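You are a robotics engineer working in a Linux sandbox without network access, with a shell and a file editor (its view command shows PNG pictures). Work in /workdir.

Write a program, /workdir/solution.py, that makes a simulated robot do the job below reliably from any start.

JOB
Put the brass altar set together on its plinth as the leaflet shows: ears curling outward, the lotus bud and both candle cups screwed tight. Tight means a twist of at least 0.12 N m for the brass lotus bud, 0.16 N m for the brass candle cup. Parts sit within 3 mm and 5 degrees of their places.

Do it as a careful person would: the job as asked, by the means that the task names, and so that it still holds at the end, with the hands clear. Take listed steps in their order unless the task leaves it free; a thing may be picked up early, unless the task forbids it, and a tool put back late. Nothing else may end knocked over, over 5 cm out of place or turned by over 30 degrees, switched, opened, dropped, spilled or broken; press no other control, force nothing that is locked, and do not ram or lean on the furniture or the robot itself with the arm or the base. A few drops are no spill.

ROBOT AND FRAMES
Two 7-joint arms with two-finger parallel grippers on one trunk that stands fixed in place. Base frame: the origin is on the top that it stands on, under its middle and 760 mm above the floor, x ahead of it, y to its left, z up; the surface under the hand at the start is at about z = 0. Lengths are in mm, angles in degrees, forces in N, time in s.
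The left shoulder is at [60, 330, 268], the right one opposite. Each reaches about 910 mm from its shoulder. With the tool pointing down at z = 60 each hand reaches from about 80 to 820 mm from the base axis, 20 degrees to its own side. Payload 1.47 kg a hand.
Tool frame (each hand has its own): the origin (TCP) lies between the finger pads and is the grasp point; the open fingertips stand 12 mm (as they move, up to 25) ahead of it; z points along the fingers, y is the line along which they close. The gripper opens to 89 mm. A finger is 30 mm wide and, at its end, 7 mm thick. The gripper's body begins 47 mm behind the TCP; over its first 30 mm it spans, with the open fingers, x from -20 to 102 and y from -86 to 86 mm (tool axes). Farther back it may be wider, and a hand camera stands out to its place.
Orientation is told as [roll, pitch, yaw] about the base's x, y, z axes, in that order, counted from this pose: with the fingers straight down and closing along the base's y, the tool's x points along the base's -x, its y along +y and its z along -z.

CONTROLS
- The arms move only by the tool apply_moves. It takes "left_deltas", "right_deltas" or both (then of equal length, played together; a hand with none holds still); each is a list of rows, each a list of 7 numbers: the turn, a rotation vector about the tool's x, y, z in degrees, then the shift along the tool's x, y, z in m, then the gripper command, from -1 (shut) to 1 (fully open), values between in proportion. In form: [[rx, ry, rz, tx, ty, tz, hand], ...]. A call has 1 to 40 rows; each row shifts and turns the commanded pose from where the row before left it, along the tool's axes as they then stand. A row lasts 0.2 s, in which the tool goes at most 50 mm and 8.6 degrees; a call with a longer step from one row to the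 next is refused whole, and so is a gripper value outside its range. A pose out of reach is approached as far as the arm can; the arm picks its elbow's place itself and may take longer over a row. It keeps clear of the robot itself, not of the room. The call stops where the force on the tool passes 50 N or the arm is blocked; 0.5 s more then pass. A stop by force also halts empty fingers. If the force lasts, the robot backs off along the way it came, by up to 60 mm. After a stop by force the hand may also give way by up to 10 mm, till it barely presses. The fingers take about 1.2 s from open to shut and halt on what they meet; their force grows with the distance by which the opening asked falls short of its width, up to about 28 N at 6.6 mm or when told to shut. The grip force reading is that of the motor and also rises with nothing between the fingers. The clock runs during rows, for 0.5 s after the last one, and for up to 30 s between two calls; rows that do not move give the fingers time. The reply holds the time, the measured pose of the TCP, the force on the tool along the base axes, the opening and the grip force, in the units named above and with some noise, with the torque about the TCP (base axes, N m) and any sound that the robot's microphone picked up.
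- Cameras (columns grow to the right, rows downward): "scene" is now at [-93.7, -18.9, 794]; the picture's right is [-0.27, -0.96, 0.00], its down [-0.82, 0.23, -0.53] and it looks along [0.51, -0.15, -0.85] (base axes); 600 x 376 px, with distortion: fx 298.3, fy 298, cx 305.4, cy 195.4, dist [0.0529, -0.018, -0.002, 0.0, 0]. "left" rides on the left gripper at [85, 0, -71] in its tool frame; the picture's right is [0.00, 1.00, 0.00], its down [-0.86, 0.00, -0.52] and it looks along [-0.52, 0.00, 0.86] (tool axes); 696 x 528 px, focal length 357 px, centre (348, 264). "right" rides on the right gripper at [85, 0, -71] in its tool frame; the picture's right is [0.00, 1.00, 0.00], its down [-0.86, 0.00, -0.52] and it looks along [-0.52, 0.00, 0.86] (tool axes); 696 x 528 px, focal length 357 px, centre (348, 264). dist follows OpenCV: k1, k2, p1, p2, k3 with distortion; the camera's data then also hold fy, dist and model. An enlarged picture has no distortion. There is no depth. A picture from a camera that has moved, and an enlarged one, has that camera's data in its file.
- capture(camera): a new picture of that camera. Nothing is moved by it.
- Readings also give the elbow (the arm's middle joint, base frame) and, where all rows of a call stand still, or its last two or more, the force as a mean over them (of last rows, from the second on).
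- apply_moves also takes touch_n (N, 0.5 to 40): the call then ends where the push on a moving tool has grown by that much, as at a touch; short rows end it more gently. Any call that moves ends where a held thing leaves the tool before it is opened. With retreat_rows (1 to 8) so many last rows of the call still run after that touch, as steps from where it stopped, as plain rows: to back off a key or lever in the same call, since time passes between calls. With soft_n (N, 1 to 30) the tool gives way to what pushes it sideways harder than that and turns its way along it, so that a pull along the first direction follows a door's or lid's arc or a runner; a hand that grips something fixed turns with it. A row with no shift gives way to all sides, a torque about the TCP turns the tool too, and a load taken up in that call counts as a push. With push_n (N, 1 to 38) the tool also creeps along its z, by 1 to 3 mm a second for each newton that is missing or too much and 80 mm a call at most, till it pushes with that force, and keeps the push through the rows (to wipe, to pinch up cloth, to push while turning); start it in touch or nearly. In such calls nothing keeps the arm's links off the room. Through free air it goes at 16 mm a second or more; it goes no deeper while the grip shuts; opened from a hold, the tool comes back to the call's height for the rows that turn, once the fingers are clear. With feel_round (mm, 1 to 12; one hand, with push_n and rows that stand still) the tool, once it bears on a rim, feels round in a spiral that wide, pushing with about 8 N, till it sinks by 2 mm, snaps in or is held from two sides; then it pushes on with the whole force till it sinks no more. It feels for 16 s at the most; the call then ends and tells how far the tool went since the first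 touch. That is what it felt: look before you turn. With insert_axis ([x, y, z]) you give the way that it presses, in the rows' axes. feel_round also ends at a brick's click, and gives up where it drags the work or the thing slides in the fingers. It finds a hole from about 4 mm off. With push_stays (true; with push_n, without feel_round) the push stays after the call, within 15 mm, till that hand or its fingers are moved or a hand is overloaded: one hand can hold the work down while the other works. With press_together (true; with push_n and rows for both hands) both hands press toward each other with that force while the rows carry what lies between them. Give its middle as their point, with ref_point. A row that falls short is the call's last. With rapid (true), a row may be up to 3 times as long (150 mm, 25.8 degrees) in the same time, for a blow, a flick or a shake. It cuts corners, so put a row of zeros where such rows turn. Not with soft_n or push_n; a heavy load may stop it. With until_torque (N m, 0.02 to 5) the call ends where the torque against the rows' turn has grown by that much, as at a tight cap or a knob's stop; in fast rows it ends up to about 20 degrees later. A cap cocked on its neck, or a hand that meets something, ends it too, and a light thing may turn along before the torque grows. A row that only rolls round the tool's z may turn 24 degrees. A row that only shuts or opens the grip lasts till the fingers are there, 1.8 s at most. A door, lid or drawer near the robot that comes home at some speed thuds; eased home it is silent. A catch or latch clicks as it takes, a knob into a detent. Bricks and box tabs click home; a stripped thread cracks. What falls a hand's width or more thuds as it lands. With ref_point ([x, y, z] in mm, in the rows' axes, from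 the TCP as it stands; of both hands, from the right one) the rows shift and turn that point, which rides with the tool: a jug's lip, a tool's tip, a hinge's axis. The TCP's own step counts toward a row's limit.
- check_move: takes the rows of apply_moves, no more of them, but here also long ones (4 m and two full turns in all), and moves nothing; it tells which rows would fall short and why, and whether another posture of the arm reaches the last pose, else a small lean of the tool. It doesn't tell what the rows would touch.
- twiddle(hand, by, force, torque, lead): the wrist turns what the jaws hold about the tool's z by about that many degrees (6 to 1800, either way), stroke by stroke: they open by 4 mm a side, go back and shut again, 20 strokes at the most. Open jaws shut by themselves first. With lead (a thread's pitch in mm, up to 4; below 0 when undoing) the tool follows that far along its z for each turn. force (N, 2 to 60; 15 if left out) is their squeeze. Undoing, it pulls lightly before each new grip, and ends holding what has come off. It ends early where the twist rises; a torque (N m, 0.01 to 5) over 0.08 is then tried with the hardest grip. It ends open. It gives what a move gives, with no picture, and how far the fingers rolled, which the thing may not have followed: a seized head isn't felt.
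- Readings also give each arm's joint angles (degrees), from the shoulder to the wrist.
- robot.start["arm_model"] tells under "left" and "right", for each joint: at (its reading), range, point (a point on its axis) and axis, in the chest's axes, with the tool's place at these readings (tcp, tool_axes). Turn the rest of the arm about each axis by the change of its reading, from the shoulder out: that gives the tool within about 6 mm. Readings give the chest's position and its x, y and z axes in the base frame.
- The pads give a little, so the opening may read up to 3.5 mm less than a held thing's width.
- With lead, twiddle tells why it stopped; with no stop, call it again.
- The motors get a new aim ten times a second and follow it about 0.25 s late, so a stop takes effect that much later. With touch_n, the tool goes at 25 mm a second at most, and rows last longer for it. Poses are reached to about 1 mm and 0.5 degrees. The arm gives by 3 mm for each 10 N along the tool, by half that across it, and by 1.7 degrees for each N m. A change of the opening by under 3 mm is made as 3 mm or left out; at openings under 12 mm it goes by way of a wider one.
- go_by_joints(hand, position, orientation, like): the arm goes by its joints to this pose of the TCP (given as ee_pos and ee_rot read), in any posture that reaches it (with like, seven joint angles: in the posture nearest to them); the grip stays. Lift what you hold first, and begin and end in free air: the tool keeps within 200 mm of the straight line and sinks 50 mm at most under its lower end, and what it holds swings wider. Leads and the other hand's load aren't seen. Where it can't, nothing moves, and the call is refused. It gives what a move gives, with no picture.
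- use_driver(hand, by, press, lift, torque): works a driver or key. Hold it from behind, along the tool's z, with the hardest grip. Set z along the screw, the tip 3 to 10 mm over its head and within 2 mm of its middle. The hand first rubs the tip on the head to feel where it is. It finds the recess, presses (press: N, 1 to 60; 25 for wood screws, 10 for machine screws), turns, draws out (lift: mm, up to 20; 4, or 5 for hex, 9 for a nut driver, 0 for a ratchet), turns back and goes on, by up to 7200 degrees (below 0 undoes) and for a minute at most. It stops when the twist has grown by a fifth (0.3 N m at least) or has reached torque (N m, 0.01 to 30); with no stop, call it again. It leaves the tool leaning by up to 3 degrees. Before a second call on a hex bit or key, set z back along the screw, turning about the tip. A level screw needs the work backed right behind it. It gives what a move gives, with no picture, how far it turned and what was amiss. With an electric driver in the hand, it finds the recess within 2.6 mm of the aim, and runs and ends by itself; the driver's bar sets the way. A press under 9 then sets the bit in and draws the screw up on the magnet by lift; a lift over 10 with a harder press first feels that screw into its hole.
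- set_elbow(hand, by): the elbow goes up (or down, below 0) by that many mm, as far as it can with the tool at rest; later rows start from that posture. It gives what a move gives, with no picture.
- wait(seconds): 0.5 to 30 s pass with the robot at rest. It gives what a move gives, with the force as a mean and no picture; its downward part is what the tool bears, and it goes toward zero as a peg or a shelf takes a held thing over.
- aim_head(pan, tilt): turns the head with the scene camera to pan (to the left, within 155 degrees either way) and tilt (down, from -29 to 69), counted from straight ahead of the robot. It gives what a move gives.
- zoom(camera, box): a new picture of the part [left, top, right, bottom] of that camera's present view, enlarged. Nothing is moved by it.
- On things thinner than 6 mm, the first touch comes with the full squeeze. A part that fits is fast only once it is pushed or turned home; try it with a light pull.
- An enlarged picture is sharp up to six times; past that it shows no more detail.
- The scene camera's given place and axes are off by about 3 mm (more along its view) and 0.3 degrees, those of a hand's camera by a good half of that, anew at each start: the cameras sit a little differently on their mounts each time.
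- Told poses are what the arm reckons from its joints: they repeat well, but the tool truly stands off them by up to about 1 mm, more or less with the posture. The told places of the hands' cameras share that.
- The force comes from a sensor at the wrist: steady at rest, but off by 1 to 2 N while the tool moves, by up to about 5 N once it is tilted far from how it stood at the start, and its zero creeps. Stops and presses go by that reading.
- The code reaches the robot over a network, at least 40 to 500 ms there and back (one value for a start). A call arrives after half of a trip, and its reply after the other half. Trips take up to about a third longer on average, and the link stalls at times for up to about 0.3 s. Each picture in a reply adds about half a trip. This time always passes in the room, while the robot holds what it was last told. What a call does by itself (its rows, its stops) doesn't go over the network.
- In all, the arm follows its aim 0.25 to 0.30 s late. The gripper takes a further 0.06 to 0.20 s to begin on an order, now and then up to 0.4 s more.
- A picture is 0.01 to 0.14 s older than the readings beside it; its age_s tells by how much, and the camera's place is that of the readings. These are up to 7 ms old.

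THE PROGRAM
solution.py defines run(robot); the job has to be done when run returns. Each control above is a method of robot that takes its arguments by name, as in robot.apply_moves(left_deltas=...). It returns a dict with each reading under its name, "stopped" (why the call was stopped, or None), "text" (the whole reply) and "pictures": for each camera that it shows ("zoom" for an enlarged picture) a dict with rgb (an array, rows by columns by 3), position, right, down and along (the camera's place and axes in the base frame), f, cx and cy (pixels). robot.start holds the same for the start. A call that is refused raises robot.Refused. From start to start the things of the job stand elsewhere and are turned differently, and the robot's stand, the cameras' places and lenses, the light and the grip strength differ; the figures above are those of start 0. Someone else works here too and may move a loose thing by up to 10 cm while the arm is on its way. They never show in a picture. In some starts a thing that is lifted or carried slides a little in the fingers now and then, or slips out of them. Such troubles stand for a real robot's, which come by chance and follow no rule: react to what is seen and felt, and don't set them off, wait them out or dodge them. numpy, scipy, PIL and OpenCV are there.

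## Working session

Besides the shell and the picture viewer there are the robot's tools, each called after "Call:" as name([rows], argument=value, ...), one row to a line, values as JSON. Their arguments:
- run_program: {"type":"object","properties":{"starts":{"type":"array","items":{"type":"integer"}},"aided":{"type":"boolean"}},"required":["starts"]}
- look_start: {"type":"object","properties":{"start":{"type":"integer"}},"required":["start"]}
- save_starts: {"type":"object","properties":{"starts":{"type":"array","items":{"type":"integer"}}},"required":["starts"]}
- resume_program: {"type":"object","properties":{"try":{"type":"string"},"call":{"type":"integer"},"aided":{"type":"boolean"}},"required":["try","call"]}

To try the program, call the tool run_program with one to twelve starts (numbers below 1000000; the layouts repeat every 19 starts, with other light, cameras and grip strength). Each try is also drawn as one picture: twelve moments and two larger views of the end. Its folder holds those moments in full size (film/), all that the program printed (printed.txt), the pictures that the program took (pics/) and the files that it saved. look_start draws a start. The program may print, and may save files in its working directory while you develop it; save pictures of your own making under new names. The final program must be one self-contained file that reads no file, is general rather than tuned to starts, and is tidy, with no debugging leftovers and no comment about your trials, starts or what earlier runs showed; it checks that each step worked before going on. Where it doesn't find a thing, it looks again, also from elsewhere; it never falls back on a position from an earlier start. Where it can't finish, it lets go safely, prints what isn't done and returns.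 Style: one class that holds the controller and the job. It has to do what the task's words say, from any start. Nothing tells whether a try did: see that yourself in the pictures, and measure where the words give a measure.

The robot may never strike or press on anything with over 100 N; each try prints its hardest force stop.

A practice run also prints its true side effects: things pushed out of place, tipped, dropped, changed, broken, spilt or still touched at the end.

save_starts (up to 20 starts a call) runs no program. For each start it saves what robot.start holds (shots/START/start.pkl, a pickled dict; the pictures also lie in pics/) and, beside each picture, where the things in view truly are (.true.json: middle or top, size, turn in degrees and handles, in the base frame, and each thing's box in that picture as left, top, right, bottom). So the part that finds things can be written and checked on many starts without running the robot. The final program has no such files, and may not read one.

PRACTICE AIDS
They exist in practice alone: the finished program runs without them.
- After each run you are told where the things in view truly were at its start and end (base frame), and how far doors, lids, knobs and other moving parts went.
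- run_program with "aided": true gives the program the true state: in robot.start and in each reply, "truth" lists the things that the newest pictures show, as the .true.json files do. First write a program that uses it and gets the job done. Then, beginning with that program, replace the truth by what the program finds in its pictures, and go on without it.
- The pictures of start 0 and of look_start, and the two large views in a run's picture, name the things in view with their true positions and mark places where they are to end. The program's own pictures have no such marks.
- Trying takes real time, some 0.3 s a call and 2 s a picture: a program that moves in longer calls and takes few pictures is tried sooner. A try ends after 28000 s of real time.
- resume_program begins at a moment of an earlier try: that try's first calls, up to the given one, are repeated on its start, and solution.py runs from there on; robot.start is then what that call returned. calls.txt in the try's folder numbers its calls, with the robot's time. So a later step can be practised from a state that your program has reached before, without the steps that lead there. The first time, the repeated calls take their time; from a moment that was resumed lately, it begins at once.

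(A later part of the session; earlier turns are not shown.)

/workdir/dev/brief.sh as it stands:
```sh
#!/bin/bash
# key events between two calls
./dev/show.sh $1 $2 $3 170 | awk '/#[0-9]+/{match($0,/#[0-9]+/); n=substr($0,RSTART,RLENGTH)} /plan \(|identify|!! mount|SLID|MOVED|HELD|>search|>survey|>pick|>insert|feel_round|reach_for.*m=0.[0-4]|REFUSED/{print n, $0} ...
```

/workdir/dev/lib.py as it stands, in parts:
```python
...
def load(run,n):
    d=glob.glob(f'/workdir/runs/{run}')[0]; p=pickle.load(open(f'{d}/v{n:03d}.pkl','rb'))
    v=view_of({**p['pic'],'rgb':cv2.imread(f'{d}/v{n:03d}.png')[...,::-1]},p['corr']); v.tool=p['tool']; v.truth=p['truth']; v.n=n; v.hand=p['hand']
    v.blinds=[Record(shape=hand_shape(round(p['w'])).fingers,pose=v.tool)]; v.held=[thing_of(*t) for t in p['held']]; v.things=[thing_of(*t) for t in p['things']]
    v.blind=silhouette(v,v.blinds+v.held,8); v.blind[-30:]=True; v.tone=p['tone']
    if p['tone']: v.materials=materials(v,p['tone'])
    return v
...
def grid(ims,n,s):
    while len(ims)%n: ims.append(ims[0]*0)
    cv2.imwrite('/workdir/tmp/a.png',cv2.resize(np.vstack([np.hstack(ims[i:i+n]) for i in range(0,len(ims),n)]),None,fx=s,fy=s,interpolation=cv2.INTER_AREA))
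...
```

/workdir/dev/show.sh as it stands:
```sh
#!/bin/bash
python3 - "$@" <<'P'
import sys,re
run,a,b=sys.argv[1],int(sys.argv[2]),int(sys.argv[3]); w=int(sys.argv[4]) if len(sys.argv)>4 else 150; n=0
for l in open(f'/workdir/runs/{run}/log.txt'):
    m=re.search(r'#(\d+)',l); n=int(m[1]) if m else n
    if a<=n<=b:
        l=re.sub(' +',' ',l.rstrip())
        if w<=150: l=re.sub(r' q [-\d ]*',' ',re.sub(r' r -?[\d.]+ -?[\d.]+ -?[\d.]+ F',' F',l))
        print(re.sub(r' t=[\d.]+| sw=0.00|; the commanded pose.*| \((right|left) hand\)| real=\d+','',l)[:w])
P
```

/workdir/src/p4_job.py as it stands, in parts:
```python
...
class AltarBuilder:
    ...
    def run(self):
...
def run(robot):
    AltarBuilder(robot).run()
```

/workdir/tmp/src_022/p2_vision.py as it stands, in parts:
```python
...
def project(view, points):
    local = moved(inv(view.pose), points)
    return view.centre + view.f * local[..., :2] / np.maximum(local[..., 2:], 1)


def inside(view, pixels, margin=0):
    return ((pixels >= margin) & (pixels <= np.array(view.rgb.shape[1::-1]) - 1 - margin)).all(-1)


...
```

View /workdir/tmp/a.png

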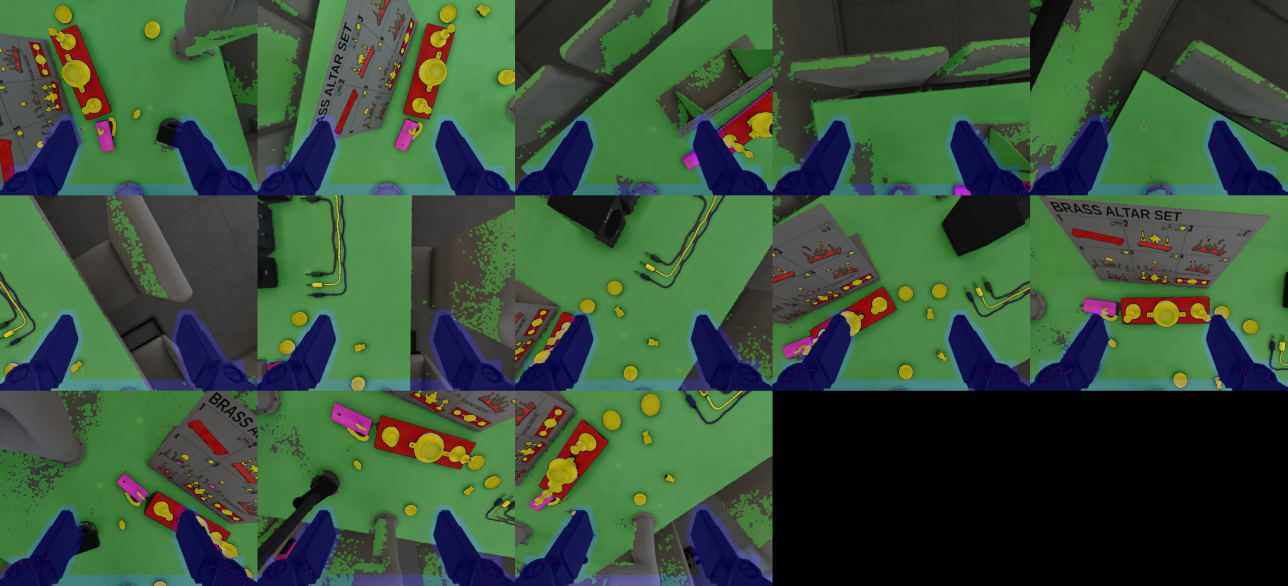

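```bash
cd /workdir; echo 41; ./dev/brief.sh 023_start41 0 440 115| grep -v ">survey" | head -50; echo 53;  ./dev/brief.sh 023_start53 100 300 115 | grep -v ">survey"
```

```text
41
#45  identify candlestick -> candlestick [18] m=0.78 n=142 tilt=0 mid [ 200.5 -370.89 61.4 ] was [ 200. -372. 61.4]
#45  plan ((8.3), 'right', 'lean', 42, 42, 'goal', ([ 226.15, -567.71, -0. ]), [[-17, -12, -1, 154, 1, 81, 1], [-49
#51 >pick candlestick
#55  SLID candlestick [ 2.25 2.66 -3.19] tilt 27
#55  SLID INJECT candlestick [ 171.6 -398.7 252. ]
#56  MOVED candlestick [164, -374, 209] [132, -410, 62] yaw 157.0 146.0 tilt 0
#56  MOVED candlestick [113, -428, 62] [89, -454, 62] yaw -178.0 -177.0 tilt 0
#57  !! mount the candlestick slipped out of the fingers
#89  identify candlestick -> candlestick [30] m=0.87 n=235 tilt=0 mid [ 132.64 -410.44 61.12] was [ 132. -412. 61.4
#89  plan ((18.3), 'right', 'lean', 54, 54, 'goal', ([ 226.16, -567.52, -0.28]), [[-45, -6, 3, 153, -2, 86, -2], [-
#95 >pick candlestick
#107  identify candlestick -> candlestick [33] m=0.77 n=151 tilt=0 mid [ 227.77 -569.09 61.19] was [ 226.34 -567.75
#107  plan ((2.0), 'right', 'lean', 0, 0, 'goal', ([ 386.08, -253.77, 24.86]), [[-55, -23, -0, 162, 0, 41, -85], [1
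#114 >pick candlestick
#116 >insert first candlestick
#117  MOVED candlestick [227, -570, 83] [286, -672, 19] yaw 146.0 -133.0 tilt 100
#117  !! mount the candlestick slipped out of the fingers
#161  identify candlestick -> candlestick [50] m=0.81 n=140 tilt=0 mid [ 89.59 -453.99 61.41] was [ 90. -452. 61.4]
#161  plan ((14.1), 'right', 'lean', 48, 48, 'goal', ([ 588.07, -376.24, 0.01]), [[-78, -9, -1, 153, 1, 84, 1], [-1
#166 >pick candlestick
#171  HELD candlestick 52 d [-7.15 -0.28 7.72] -6.0 ('err', ([ 0.05, -0.04, -1.5 ]), 'tilt', 5, 6)
#172  SLID candlestick [-2.79 -0.91 1.53] tilt 5
#179  identify candlestick -> candlestick [53] m=0.76 n=152 tilt=0 mid [ 589.39 -374.91 61.4 ] was [ 587.98 -376.39
#179  plan ((0.1), 'right', 'lean', 0, 0, 'goal', ([ 385.93, -253.71, 24.92]), [[-5, 20, -0, 112, 0, 48, -85], [13,
#184 >pick candlestick
#186 >insert first candlestick
#187  MOVED candlestick [589, -375, 84] [700, -377, 20] yaw 142.0 75.0 tilt 99
#187  !! mount the candlestick slipped out of the fingers
#188  MOVED candlestick [700, -377, 20] [716, -340, 19] yaw 75.0 -150.0 tilt 100
#225  identify candlestick -> candlestick [67] m=0.80 n=202 tilt=98 mid [ 715.92 -338.49 18.24] was [ 718. -340. 19
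#225  plan ((6.2), 'right', 'lean', 12, 12, 'goal', ([ 644.16, -274.42, 26.87]), [[2, 43, -2, 92, -10, 36, -138], [
#230  fit reach_for candlestick [67, 68] m=0.49 n=378 d= [0.31 0.01 1.11] [0.03 0.05 0.05] at [ 665.49 -305. 27.98]
#232 >pick candlestick
#235  MOVED candlestick [716, -340, 41] [743, -355, 19] yaw -148.0 -145.0 tilt 100
#235  !! mount the candlestick slipped out of the fingers
#265  identify candlestick -> candlestick [79] m=0.85 n=206 tilt=99 mid [ 286.18 -671.16 18.19] was [ 286. -672. 19
#265  plan ((12.4), 'right', 'lean', 36, 63, 'goal', ([ 295.17, -666.05, 0. ]), [[-57, 42, -0, 91, 1, 83, 1], [-50,
#271 >pick candlestick
#275  SLID candlestick [ 2.62 -12.77 0.9 ] tilt 21
#281  MOVED candlestick [301, -682, 67] [302, -687, 66] yaw 106.0 106.0 tilt 16
#282  MOVED candlestick [302, -687, 66] [302, -702, 62] yaw 106.0 161.0 tilt 0
#284  identify candlestick -> candlestick [82] m=0.13 n=148 tilt=0 mid [ 292.2 -677.93 61.41] was [ 295.17 -666.05 
#284 >search candlestick
#288  identify candlestick -> candlestick [84] m=0.76 n=156 tilt=0 mid [ 302.94 -701.26 61.37] was [ 302. -702. 61.
#288  plan ((0.1), 'right', 'lean', 0, 0, 'goal', ([ 386.14, -253.82, 24.86]), [[-57, 6, 0, 132, -0, 42, -132], [13
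#293 >pick candlestick
#295 >insert first candlestick
#313  identify candlestick -> candlestick [89] m=0.76 n=202 tilt=101 mid [ 743.56 -353.78 18.41] was [ 744. -354. 1
#313  plan ((5.9), 'right', 'lean', 18, 18, 'goal', ([ 644.98, -275.32, 29.96]), [[3, 46, -4, 88, -15, 32, -133], [
#319 >pick candlestick
53
#102  identify censer -> censer [28] m=0.78 n=374 tilt=0 mid [ 166.56 -166.77 46.07] was [ 166. -166. 46.35]
#102  plan ((17.9), 'right', 'lean', 36, 36, 'goal', ([ 260.85, -616.6 , -0.28]), [[51, -12, -9, 153, 12, 73, 16], 
#107 >pick censer
#111  SLID censer [ 14.94 -0.74 -14.46] tilt 43
#111  SLID INJECT censer [ 234.6 -253.4 221.2]
#112  MOVED censer [196, -229, 184] [33, -95, 41] yaw 132.0 23.0 tilt 68
#113  !! mount the censer slipped out of the fingers
#142  REFUSED go_by_joints {'hand': 'right', 'position': [3.7859343557886618, -55.621444493705496, 330], 'orientati
#182  identify censer -> censer [54] m=0.59 n=232 tilt=67 mid [ 34.04 -95.95 41.05] was [ 34. -96. 40.89]
#182  plan ((92.7), 'left', 'lean', 0, 67, 'goal', ([ 611.59, -232.66, 0. ]), [[91, 14, 0, 128, -0, 38, -159], [85,
#182  plan ((39.5), 'right', 'lean', 12, 12, 'goal', ([ 626.63, -192.71, 22.99]), [[94, -31, 2, 173, -2, 50, 168], 
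#188 >pick censer
#194  HELD censer 56 d [10.65 0.03 32.66] 24.9 ('err', ([ 1.08, -1.11, 0.06]), 'tilt', 46, 42)
#195  !! mount the censer slipped out of the fingers
#196  MOVED censer [511, -391, 42] [509, -399, 40] yaw 13.0 12.0 tilt 62
#229  identify censer -> censer [68] m=0.77 n=218 tilt=62 mid [ 509.02 -398.23 40.5 ] was [ 508. -400. 40.89]
#229  plan ((7.7), 'right', 'lean', 36, 26, 'goal', ([ 590.1, -329.9, 0. ]), [[2, 13, 9, 134, -56, 48, 133], [-7, 2
#236 >pick censer
#239  SLID censer [-18.69 0.15 -4.11] tilt 5
#240  SLID censer [27.95 -0.15 3.91] tilt 13
#241  HELD censer 70 d [-8.96 0.16 5.46] -5.0 ('err', ([-0.9 , -0.3 , 0.86]), 'tilt', 13, 5)
#248  identify censer -> censer [71] m=0.90 n=315 tilt=0 mid [ 589.98 -326.64 46.62] was [ 590.1 -329.9 46.35]
#248  plan ((0.4), 'right', 'lean', 0, 0, 'goal', ([ 327.48, -140.54, 24.93]), [[0, 20, 0, 113, 0, 47, -12], [35, -
#253 >pick censer
#255 >insert censer
#271  plan ((18.1), 'right', 'lean', 0, 0, 'goal', ([ 285.93, -101.98, 73.65]), [[74, 2, -0, 146, 0, 32, -77], [46,
#277 >pick ear
#279 >insert first ear
#297  plan ((8.6), 'right', 'lean', 0, 0, 'goal', ([ 369.74, -179. , 74.42]), [[83, 5, -0, 142, 0, 32, -69], [26, -
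```

```bash
cd /workdir; ./dev/show.sh 023_start41 114 118; ./dev/show.sh 023_start41 185 187; ./dev/show.sh 023_start41 232 235;  ./dev/brief.sh 023_start41 319 440 115| grep -v ">survey" | head -30; ./dev/show.sh 023_start53 189 195; echo 54; ./dev/brief.sh 023_start54 40 330 115 | grep -v ">survey" | head -48
```

```text
 #114 apply2 touch_n=4 r p 227.1 -569.0 104.4 F -0.3 -0.3 -0.1 Tz 0.0 w 35.7 g 0 
>pick candlestick
 #115 apply1 r p 228.2 -569.5 104.1 F -0.2 0.3 -0.2 Tz -0.02 w 23.1 g 28 
 #116 apply7 r p 227.9 -569.5 125.5 F -0.1 -0.3 -3.6 Tz 0.01 w 23.1 g 28 
>insert first candlestick
>hover candlestick False
>examine plinth
 #117 apply6 r p 228.6 -568.9 220.7 F -0.2 -0.1 0.2 Tz 0.01 w 0.0 g 23 STOP 4: the held thing left the tool
 MOVED brass candlestick [227.0, -570.0, 83.0] [286.0, -672.0, 19.0] yaw 146.0 -133.0 tilt 100
 !! examine the candlestick slipped out of the fingers
 !! hover the candlestick slipped out of the fingers
 !! insert the candlestick slipped out of the fingers
 !! mount the candlestick slipped out of the fingers
>let_go
 #118 apply1 r p 228.6 -568.9 220.3 F -0.3 0.1 0.1 Tz 0.01 w 12.0 g 0 
 #185 apply1 r p 589.1 -374.7 104.5 F 0.1 0.3 0.3 Tz 0.04 w 23.1 g 28 
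 #186 apply7 r p 588.5 -374.0 127.2 F -0.3 -0.1 -3.4 Tz 0.02 w 23.1 g 28 
>insert first candlestick
>hover candlestick False
>examine plinth
 #187 apply5 r p 588.8 -374.7 218.7 F 0.0 0.0 0.4 Tz 0.01 w 0.0 g 23 heard: thud STOP 5: the held thing left the tool
 MOVED brass candlestick [589.0, -375.0, 84.0] [700.0, -377.0, 20.0] yaw 142.0 75.0 tilt 99
 !! examine the candlestick slipped out of the fingers
 !! hover the candlestick slipped out of the fingers
 !! insert the candlestick slipped out of the fingers
 !! mount the candlestick slipped out of the fingers
>let_go
 #232 apply2 touch_n=4 r p 712.7 -335.9 30.6 F -0.2 0.5 -0.1 Tz 0.01 w 42.0 g 0 
>pick candlestick
 #233 apply1 r p 712.7 -336.0 30.7 F 0.0 -0.3 0.1 Tz 0.05 w 29.7 g 28 
 #234 apply7 r p 712.4 -336.4 52.9 F 0.0 0.3 -3.7 Tz 0.01 w 29.7 g 28 
>set_down
 #235 apply7 r p 711.6 -336.3 154.2 F 0.0 0.1 -0.9 Tz 0.02 w 0.0 g 21 STOP 5: the held thing left the tool
 MOVED brass candlestick [716.0, -340.0, 41.0] [743.0, -355.0, 19.0] yaw -148.0 -145.0 tilt 100
 !! set_down the candlestick slipped out of the fingers
 !! mount the candlestick slipped out of the fingers
>let_go
#319 >pick candlestick
#331  identify candlestick -> candlestick [92] m=0.90 n=194 tilt=98 mid [ 620.41 -328.31 17.89] was [ 620. -330.2 1
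#331  plan ((9.8), 'right', 'lean', 42, 56, 'goal', ([ 620. , -330.2, 0. ]), [[-18, 32, 1, 114, 62, 49, -132], [18,
#337 >pick candlestick
#340  MOVED candlestick [620, -329, 31] [595, -374, 180] yaw 162.0 -138.0 tilt 12
#341  SLID candlestick [-2. -8.66 2.64] tilt 18
#347  MOVED candlestick [605, -337, 67] [604, -341, 62] yaw -156.0 170.0 tilt 0
#350  identify candlestick -> candlestick [95] m=0.82 n=165 tilt=0 mid [ 604.01 -340.22 61.26] was [ 620. -330.2 61
#350  plan ((0.9), 'right', 'lean', 0, 0, 'goal', ([225.17, -74.93, 25.39]), [[-1, 22, 0, 109, -0, 49, -128], [57, 
#355 >pick candlestick
#357 >insert second candlestick
#359  SLID candlestick [0.45 0.32 4.9 ] tilt 0
#361  HELD candlestick 98 d [-0.42 0.55 4.84] -0.3 ('err', ([-0.29, 0.16, -0.31]), 'tilt', 0, 0)
#378  identify censer -> censer [100] m=0.72 n=374 tilt=0 mid [ 192.95 -210.62 45.95] was [ 192. -210. 46.35]
#378  plan ((16.7), 'right', 'lean', 36, 36, 'goal', ([ 226.34, -567.73, -0.4 ]), [[38, -13, -6, 154, 7, 75, 9], [-
#383 >pick censer
#395  identify censer -> censer [103] m=0.94 n=316 tilt=0 mid [ 226.47 -567.68 46.3 ] was [ 226.34 -567.75 45.95]
#395  plan ((3.6), 'right', 'lean', 0, 0, 'goal', ([ 305.09, -164.15, 24.84]), [[-55, -23, -0, 163, 0, 40, -5], [34
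#400 >pick censer
#404  SLID censer [-0.55 -1.32 3.97] tilt 52
#404  SLID INJECT censer [ 139.7 -544.2 179.3]
#405  MOVED censer [108, -577, 144] [127, -666, 41] yaw -49.0 8.0 tilt 69
#406  !! mount the censer slipped out of the fingers
 #189 apply1 r p 47.7 -137.9 67.7 F -0.7 -0.1 0.0 Tz 0.03 w 57.3 g 28 
 #190 apply7 r p 48.2 -138.4 89.9 F -0.1 0.0 -4.5 Tz -0.01 w 56.9 g 27 
>set_down
 #191 apply7 r p 47.8 -139.2 219.3 F -0.3 0.2 -5.9 Tz 0.0 w 56.9 g 27 
 #192 apply40 r p 563.8 -226.6 420.4 F -0.2 -0.1 -5.4 Tz 0.0 w 56.9 g 27 
 #193 apply14 r p 595.5 -274.9 219.4 F -0.3 -0.1 -5.7 Tz -0.01 w 56.9 g 27 
 look 56 #194 [censer [610.0, -240.0, 180.0] y-13.0 t46]
 HELD censer 56 d [10.65 0.03 32.66] 24.9 ('err', array([ 1.08, -1.11, 0.06]), 'tilt', 46, 42)
 #195 apply7 r p 593.8 -282.0 209.6 F -0.4 0.0 -0.3 Tz -0.01 w 8.6 g 1 STOP 5: the held thing left the tool
 !! set_down the censer slipped out of the fingers
 !! mount the censer slipped out of the fingers
>let_go
54
#45  identify candlestick -> candlestick [18] m=0.78 n=154 tilt=0 mid [ 344.97 -353.57 61.38] was [ 344. -354. 61.4
#45  plan ((2.4), 'right', 'lean', 0, 0, 'goal', ([ 431.88, -259.86, 24.72]), [[-5, -25, 0, 163, -0, 42, -20], [11,
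#50 >pick candlestick
#52 >insert first candlestick
#69  identify candlestick -> candlestick [23] m=0.77 n=154 tilt=0 mid [ 300.25 -461.06 61.36] was [ 300. -462. 61.4
#69  plan ((4.1), 'right', 'lean', 0, 0, 'goal', ([257.69, -94.82, 25.5 ]), [[-29, -28, 0, 165, -0, 43, -44], [50, 
#75 >pick candlestick
#79  SLID candlestick [14.74 -2.23 -2.86] tilt 27
#79  SLID INJECT candlestick [ 244.2 -455.7 209.6]
#80  MOVED censer lid [200, -409, 23] [213, -368, 23] yaw -157.0 -176.0 tilt 0
#80  MOVED candlestick [243, -475, 171] [101, -465, 19] yaw 75.0 -95.0 tilt 100
#81  !! mount the candlestick slipped out of the fingers
#113  identify candlestick -> candlestick [35] m=0.77 n=195 tilt=100 mid [ 101.9 -464.51 18.97] was [ 100. -466. 19
#113  plan ((27.7), 'right', 'lean', 48, 52, 'goal', ([ 226.34, -567.45, 0. ]), [[-100, -2, -33, 167, 30, 60, -169]
#119 >pick candlestick
#123  SLID candlestick [-22.85 3.45 15.69] tilt 47
#123  !! mount the candlestick slipped out of the fingers
#124  MOVED candlestick [192, -578, 174] [250, -553, 20] yaw -26.0 -78.0 tilt 99
#163  identify candlestick -> candlestick [51] m=0.88 n=191 tilt=99 mid [ 249.75 -552.95 18.02] was [ 250. -554. 19
#163  plan ((13.8), 'right', 'lean', 36, 63, 'goal', ([ 246.41, -552.05, 0. ]), [[-36, 13, 11, 141, -33, 58, 159], 
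#169 >pick candlestick
#172  MOVED candlestick [250, -553, 31] [299, -538, 172] yaw -63.0 -13.0 tilt 11
#173  SLID candlestick [ -1.45 -21.74 -1.39] tilt 33
#173  !! mount the candlestick slipped out of the fingers
#174  MOVED candlestick [267, -539, 168] [411, -552, 19] yaw 50.0 114.0 tilt 100
#207  identify candlestick -> candlestick [64] m=0.84 n=203 tilt=99 mid [ 409.76 -551.95 17.78] was [ 410. -554. 19
#207  plan ((12.3), 'right', 'lean', 24, 24, 'goal', ([ 376.65, -731.6 , 27.28]), [[-30, 24, 2, 119, -10, 60, -14],
#213 >pick candlestick
#225  identify candlestick -> candlestick [67] m=0.89 n=186 tilt=100 mid [ 414.27 -682.41 17.84] was [ 413.55 -683.
#225  plan ((11.9), 'right', 'lean', 42, 58, 'goal', ([ 413.55, -683.45, 0. ]), [[-27, 32, 4, 113, -51, 60, 140], [
#231 >pick candlestick
#234  MOVED candlestick [415, -683, 31] [449, -646, 167] yaw 126.0 65.0 tilt 11
#235  SLID candlestick [ -9.45 -15.4 2.75] tilt 29
#241  MOVED candlestick [405, -706, 67] [391, -732, 62] yaw -61.0 -64.0 tilt 0
#244  identify candlestick -> candlestick [70] m=0.00 n=155 tilt=0 mid [ 413.55 -683.45 61.4 ] was [ 413.55 -683.45
#244 >search candlestick
#248  identify candlestick -> candlestick [72] m=0.75 n=157 tilt=0 mid [ 390.66 -732.11 61.39] was [ 390. -732. 61.
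#248  plan ((0.7), 'right', 'lean', 0, 0, 'goal', ([258.3 , -95.41, 24.97]), [[-51, 18, 0, 115, -0, 47, -110], [50,
#253 >pick candlestick
#255 >insert second candlestick
#272  identify censer -> censer [77] m=0.85 n=321 tilt=0 mid [ 260.6 -269.43 46.28] was [ 260. -270. 46.35]
#272  plan ((11.4), 'right', 'lean', 0, 0, 'goal', ([ 345.16, -177.15, 25.22]), [[17, -47, 0, 177, -0, 51, 59], [28
#277 >pick censer
#281  SLID censer [18.79 -0.47 -4.6 ] tilt 30
#281  SLID INJECT censer [ 307.1 -275.3 179.6]
#282  MOVED censer [275, -278, 137] [196, -250, 40] yaw -39.0 -43.0 tilt 62
#282  MOVED lotus bud [155, -219, 13] [127, -192, 12] yaw 155.0 177.0 tilt 90
#283  !! mount the censer slipped out of the fingers
```

```bash
cd /workdir; ./dev/brief.sh 023_start42 60 130 115;  ./dev/brief.sh 023_start54 283 9999 125 | grep -E -B3 "cannot|did not|lid slipped" | head -40; ./dev/show.sh 023_start38 1150 9999 | grep "fit inspect" | cut -c1-90; ./dev/brief.sh 023_start38 100 420 125 | head -40;  cd dev; python3 - <<'E'
from lib import *
import re,subprocess
ns=[int(x) for x in re.findall(r'look (\d+)',subprocess.run('./show.sh 023_start42 85 135',shell=True,capture_output=True,text=True).stdout)]
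ims=[]
for n in ns:
    v=load('023_start42',n); p=project(v,np.array([27,66,44.]))
    if inside(v,p,10): ims.append(cv2.getRectSubPix(v.rgb[...,::-1].astype(np.uint8).copy(),(200,200),tuple(p)))
grid(ims[:5],5,1.2)
E
```

```text
#63  identify candlestick -> candlestick [21] m=0.77 n=156 tilt=0 mid [ 284.87 -598.3 61.37] was [ 285.08 -598.32 6
#63  plan ((0.0), 'right', 'lean', 0, 0, 'goal', ([ 446.96, -161.64, 24.65]), [[-50, -11, 0, 151, -0, 40, -20], [24
#68 >pick candlestick
#70 >insert first candlestick
#90  identify candlestick -> candlestick [26] m=0.78 n=152 tilt=0 mid [173.82 65.39 61.37] was [174. 66. 61.4]
#90  plan ((0.0), 'right', 'lean', 0, 0, 'goal', ([294.01, 23.26, 24.82]), [[74, 0, -0, 139, 0, 41, -106], [56, -1,
#96 >pick candlestick
#100  SLID candlestick [-22.27 0.38 -6.18] tilt 13
#100  SLID INJECT candlestick [106.7 93.8 205.8]
#101  MOVED candlestick [99, 99, 164] [33, 65, 44] yaw 38.0 90.0 tilt 73
#102  !! mount the candlestick slipped out of the fingers
#104 >survey 1
#130  !! mount no candlestick is in sight
#337 >search censer
#341  identify censer -> censer [96] m=0.34 n=296 tilt=180 mid [ 291.42 -489.13 46.4 ] was [ 294. -486. 46.35]
#341 >search censer
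#343  !! mount the censer cannot be made out
--
#529 >pick lid
#533  SLID INJECT lid [ 333.1 -531.1 165.7]
#534  MOVED censer lid [327, -527, 163] [376, -527, 18] yaw -154.0 53.0 tilt 138
#535  !! mount the lid slipped out of the fingers
--
#612  plan ((21.0), 'right', 'lean', 36, 53, 'goal', ([ 581.95, -237.87, 0. ]), [[70, -3, 6, 161, -7, 58, -5], [-7, 37, -3, 1
#618 >pick bud
#624  HELD bud 165 d [-5.86 0.11 4.87] -3.3 ('err', ([ 5.37, 0.18, -5.63]), 'tilt', 1, 3)
#628  !! mount the bud did not meet the table
 fit inspect candlestick [222, 223] m=0.70 n=294 d= [-0.52 -0.04 -2.13] [ 0.7 0.13 -0. ] a
 fit inspect candlestick [222, 223] m=0.82 n=305 d= [-2.12 0.39 -2.51] [-0.06 0.16 0. ] at
 fit inspect censer [222, 223] m=0.56 n=408 d= [ 2.59 -0.72 -0.33] [ 0.03 -0.07 0.99] at [
 fit inspect ear [222, 223] m=0.88 n=152 d= [ 2.38 -0.94 -0.99] [ 0.47 -0.18 1.17] at [359
 fit inspect ear [222, 223] m=0.77 n=171 d= [ 2.53 -0.47 -1.45] [-0.28 0.16 1. ] at [ 440.
 fit inspect lid [222, 223] m=0.81 n=175 d= [-0.74 -0.28 -0.43] [-0.05 0.14 -0. ] at [ 399
 fit inspect bud [222, 223] m=0.78 n=125 d= [-1.48 -1. -0.85] [-0.07 -0.11 -0. ] at [ 399.
 fit inspect pan [222, 223] m=0.74 n=289 d= [-0.91 -0.24 -1.85] [-0.76 0.11 0. ] at [ 486.
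 fit inspect pan [222, 223] m=0.88 n=243 d= [-2.15 0.42 -2.17] [ 0.14 -0.8 -0. ] at [310.6
 fit inspect cup [222, 223] m=0.66 n=170 d= [-0.71 -0.91 -1.33] [-0.19 0.2 0. ] at [ 487.0
 fit inspect cup [222, 223] m=0.91 n=151 d= [-2.19 -0.06 -2.05] [-0.1 -0.29 -0. ] at [310.
 fit inspect candlestick [234, 235] m=0.77 n=281 d= [-1.6 -0.35 -2.14] [0.7 0.15 0. ] at [
 fit inspect candlestick [234, 235] m=0.72 n=288 d= [-3.09 -0.09 -2.42] [-0.23 0.1 -0. ] a
 fit inspect censer [234, 235] m=0.62 n=414 d= [ 1.44 -0.98 -0.36] [ 0.08 -0.06 1.09] at [
 fit inspect ear [234, 235] m=0.85 n=152 d= [ 1.35 -1.32 -1.03] [ 0.51 -0.22 1.26] at [359
 fit inspect ear [234, 235] m=0.82 n=172 d= [ 1.33 -1.01 -1.49] [-0.27 0.27 2.25] at [ 440
 fit inspect lid [234, 235] m=0.74 n=178 d= [-1.85 -0.59 -0.42] [-0.04 0.16 -0. ] at [ 399
 fit inspect bud [234, 235] m=0.73 n=128 d= [-2.55 -1.34 -1.03] [ 0.04 -0.07 -0. ] at [ 39
 fit inspect pan [234, 235] m=0.75 n=286 d= [-1.95 -0.54 -2.02] [-0.76 0.16 -0. ] at [ 486
 fit inspect pan [234, 235] m=0.91 n=255 d= [-3.22 0.04 -2.21] [ 0.42 -0.79 -0. ] at [310.
 fit inspect cup [234, 235] m=0.64 n=169 d= [-1.54 -1.12 -1.66] [-0.18 0.06 -0. ] at [ 487
 fit inspect cup [234, 235] m=0.88 n=152 d= [-3.43 -0.37 -2.13] [ 0.11 -0.12 -0. ] at [310
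#100 >insert second candlestick
#118  identify censer -> censer [31] m=0.88 n=329 tilt=0 mid [ 222.58 -115.13 46.4 ] was [ 222. -114. 46.35]
#118  plan ((4.0), 'right', 'lean', 0, 0, 'goal', ([ 400.18, -108.37, 25.61]), [[53, -28, 0, 166, 0, 42, 96], [33, -3, 0, 139
#123 >pick censer
#125 >insert censer
#142  plan ((17.8), 'right', 'lean', 0, 0, 'goal', ([358.28, -69.81, 73.92]), [[66, 8, 0, 139, 0, 33, -53], [42, -6, 0, 141, 
#147 >pick ear
#149 >insert first ear
#167  plan ((5.6), 'right', 'lean', 0, 0, 'goal', ([ 442.83, -146.38, 74.59]), [[73, 14, 0, 130, 0, 36, 132], [25, -0, 0, 135
#172 >pick ear
#176  SLID INJECT ear [124.3 171.2 114. ]
#177  MOVED ear [123, 168, 95] [113, 168, 3] yaw -62.0 -160.0 tilt 90
#178  !! mount the ear slipped out of the fingers
#181 >survey 1
#211  identify ear -> ear [53] m=0.95 n=140 tilt=90 mid [111.21 169.6 2.58] was [114. 170. 3.]
#211  plan ((77.3), 'right', 'lean', 60, 30, 'goal', ([ 443.89, -146.89, 74.38]), [[95, 24, -24, 142, 133, 54, -159], [49, -1
#219 >pick ear
#221 >insert second ear
#225  HELD ear 56 d [ 3.38 -0.68 -6.03] 4.5 ('err', ([-2.38, 0.99, 4.53]), 'tilt', 33, 34)
#235  HELD ear 59 d [ 1.43 -0.11 -1.46] 2.2 ('err', ([-1.88, 0.89, 5.81]), 'tilt', 33, 36)
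#283  !! mount the ear does not go into its seat
#290  MOVED ear [617, -278, 38] [609, -246, 3] yaw -4.0 95.0 tilt 90
#292 >survey 2
#334  identify ear -> ear [86] m=0.72 n=134 tilt=87 mid [ 607.31 -246.22 2.45] was [ 608. -246. 3.]
#334  plan ((10.9), 'right', 'lean', 0, 0, 'goal', ([ 598.67, -316.52, 0.97]), [[8, 29, 0, 114, 0, 37, 2], [3, 32, 0, 109, 0,
#342 >pick ear
#354  identify ear -> ear [89] m=0.62 n=141 tilt=96 mid [ 617.49 -279.06 2.1 ] was [ 617.97 -281.19 2.45]
#357  identify pan -> pan [90] m=0.91 n=256 tilt=0 mid [ 621.33 -408.24 7.74] was [ 622. -408. 7.5]
#357  plan ((7.1), 'right', 'lean', 0, 0, 'goal', ([ 427.15, -428.35, 0.24]), [[-7, 33, 0, 107, 0, 40, 33], [-14, 7, 0, 149, 
#362 >pick pan
#366  SLID INJECT pan [ 575.6 -391.9 148.9]
#368  !! mount the pan slipped out of the fingers
#370 >survey 3
#402  identify ear -> ear [103] m=0.46 n=139 tilt=88 mid [ 617.42 -280.01 2.77] was [ 620. -280. 3.]
#402 >search ear
#406  identify ear -> ear [105] m=0.72 n=133 tilt=86 mid [ 618.16 -281.05 3.18] was [ 620. -278. 3.]
#406  plan ((10.1), 'right', 'lean', 0, 0, 'goal', ([ 598.47, -316.37, 0.77]), [[3, 32, 0, 109, 0, 39, -42], [3, 32, 0, 109, 
#418 >pick ear
```

View /workdir/tmp/a.png

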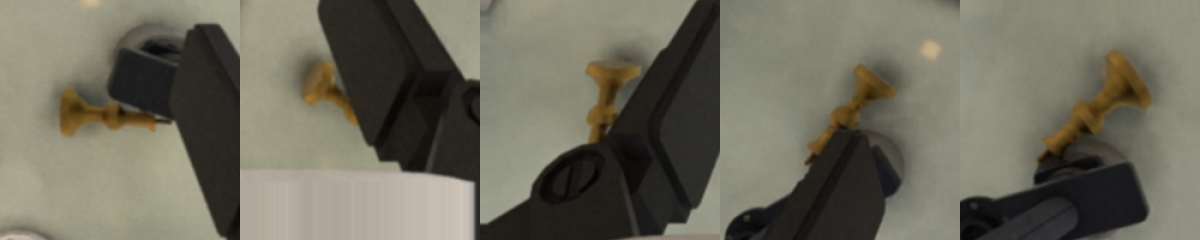

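```bash
cd /workdir; for s in 38 47 48 54; do echo == $s; grep -E "held ear|HELD ear|>insert .* ear|feel_round|>pick ear" runs/023_start$s/log.txt | tr -s ' ' | sed 's/array//; s/ r p .*first touch//; s/real=.*//' | cut -c1-130 | tail -14; done; ./dev/show.sh 023_start38 216 232
```

```text
== 38
 held ear 70 d [0.07 0.09 0.05] 0.0 ('err', ([-1.8 , 0.9 , 4.04]), 'tilt', 1, 0)
>pick ear 
 held ear 88 d [ 0.08 0.02 -0.03] -0.0 ('err', ([ 1.5 , -0.53, -0.38]), 'tilt', 90, 87)
>pick ear 
 held ear 107 d [-1.41 -0.14 0.46] -8.3 None
>pick ear 
 held ear 110 d [ 1.44 -0.17 0.29] -0.4 None
>pick ear 
>insert second ear 
 HELD ear 116 d [ 0.76 -0.45 -3.61] 1.0 None
 held ear 119 d [-0.2 0.17 -0.06] -0.0 None
 held ear 122 d [-0.06 0.07 -0.01] -0.0 None
 #510 t=962.4 apply3 push_n=5 feel_round=3: [1.9, 1.1, -16.0] STOP 3 (right hand): it sank and bears again, or is held from two si
 #1047 t=1953.9 apply3 push_n=5 feel_round=2: [-0.9, -1.6, -8.8] STOP 3 (right hand): it sank and bears again, or is held from two
== 47
 held ear 190 d [ 0.22 -0.12 -0.02] -0.0 ('err', ([1.4 , 0.16, 0.57]), 'tilt', 90, 87)
>pick ear 
 HELD ear 193 d [ 1.99 -1.4 -1.12] 2.6 ('err', ([-1.55, 0.58, 0.8 ]), 'tilt', 9, 12)
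>pick ear 
 held ear 200 d [0. 0. 0.] 0.0 ('err', ([-0.27, 0.29, 0.43]), 'tilt', 90, 93)
>pick ear 
 held ear 214 d [0. 0. 0.] -0.0 ('err', ([-3.99, -0.66, 0.65]), 'tilt', 90, 91)
>pick ear 
 held ear 246 d [-0.28 -0.21 0.92] -1.9 ('err', ([ 1.24, -0.07, -1.76]), 'tilt', 90, 91)
>pick ear 
>insert second ear 
 held ear 250 d [0. 0. 0.] 0.0 ('err', ([-0.49, -0.23, -2.31]), 'tilt', 25, 22)
 held ear 253 d [0. 0. 0.] 0.0 ('err', ([-0.01, -0.18, -2.47]), 'tilt', 25, 22)
 #1048 t=2049.0 apply3 push_n=5 feel_round=2: [-0.5, -0.3, -16.5] STOP 3 (right hand): it sank and bears again, or is held from tw
== 48
>pick ear 
>pick ear 
>insert first ear 
 held ear 72 d [-0.35 -0.15 -0.14] -0.0 ('err', ([-0.17, 0.07, 0.23]), 'tilt', 0, 0)
>pick ear 
 HELD ear 99 d [-1.73 -0.5 -7.2 ] -15.4 ('err', ([ 1.28, -0.08, -0.7 ]), 'tilt', 96, 105)
>pick ear 
>insert second ear 
 HELD ear 103 d [ 0.3 0.44 -2.19] 0.5 ('err', ([ 0.86, -0.23, 0.88]), 'tilt', 36, 38)
== 54
>pick ear 
>pick ear 
>insert first ear 
 held ear 133 d [-0.14 -0.12 -0.11] 0.0 ('err', ([ 1.25, 0.11, -0.62]), 'tilt', 0, 0)
>pick ear 
>insert second ear 
 held ear 138 d [-0.1 -0.94 -0.01] -0.0 ('err', ([ 0.43, 0.65, -0.02]), 'tilt', 36, 36)
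 look 54 #216
 fit reach_for ear [54] m=0.92 n=118 d= [ 1.48 -1.46 0.65] [ 0.04 -0.02 -0.03] at [109.72 208.31 3.4 ]
 fit reach_for ear [53, 54] m=0.75 n=259 d= [ 1.37 -1.15 1.36] [-0.02 -0.02 -0.08] at [109.6 208.62 4.11]
 #217 apply2 touch_n=4 r p 128.6 157.3 31.6 F -1.2 -0.3 -0.2 Tz -0.15 w 25.9 g 0 
 #218 apply3 touch_n=3 r p 129.0 157.9 25.7 F -1.3 -0.2 -0.1 Tz -0.14 w 25.9 g 0 STOP 3: touch
 #219 apply2 r p 129.2 157.9 26.6 F -1.4 -0.1 -0.4 Tz -0.17 w 25.9 g 0 
>pick ear
 #220 apply1 r p 129.1 157.9 26.7 F -1.2 0.0 -0.2 Tz -0.13 w 13.0 g 28 
 #221 apply7 r p 128.1 158.3 48.5 F -1.0 -0.3 -1.0 Tz -0.12 w 13.0 g 28 
>insert second ear
>hover ear False
>examine censer
 #222 apply4 r p 128.7 157.2 120.6 F -1.2 -0.2 -1.2 Tz -0.15 w 13.0 g 28 
 #223 apply31 r p 444.2 -145.8 221.9 F -0.2 -0.1 -0.8 Tz 0.0 w 13.0 g 28 
 look 55 #224 [ear [427.0, -148.0, 197.0] y137.0 t33]
 fit measure censer [55] m=0.85 n=297 d= [-2.19 1.28 -0.01] [-0. 0.01 -0.2 ] at [ 399.98 -107.35 25.37]
 look 56 #225
 HELD ear 56 d [ 3.38 -0.68 -6.03] 4.5 ('err', array([-2.38, 0.99, 4.53]), 'tilt', 33, 34)
 #226 apply28 r p 427.6 -160.8 206.7 F -1.1 -0.5 -0.4 Tz -0.03 w 13.0 g 28 
 #227 apply13 touch_n=4 r p 427.6 -159.9 150.3 F -1.0 -0.3 -0.5 Tz -0.05 w 13.0 g 27 
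 look 57 #228 [ear [452.0, -149.0, 137.0] y-44.0 t3]
 fit measure censer [57] m=0.70 n=222 d= [ 0.55 -0.44 0.26] [-0.03 0.03 0.22] at [ 400.53 -107.79 25.63]
 fit measure censer [55, 57] m=0.73 n=523 d= [ 0.17 -0.03 0.23] [-0.05 -0.03 0.09] at [ 400.15 -107.38 25.6 ]
 #229 apply3 touch_n=4 r p 427.1 -159.6 143.2 F -1.2 -0.4 0.5 Tz -0.04 w 13.0 g 28 STOP 3: touch
 #230 apply4 r p 426.6 -159.5 145.9 F -0.8 -0.5 -0.6 Tz -0.02 w 13.0 g 28 
 #231 apply2 r p 426.6 -159.7 147.8 F -0.8 -0.2 -0.7 Tz -0.03 w 13.0 g 28 
>hover ear True
>examine censer
 #232 apply4 r p 427.2 -160.0 202.6 F -0.7 -0.3 -0.8 Tz -0.03 w 13.0 g 28 
```

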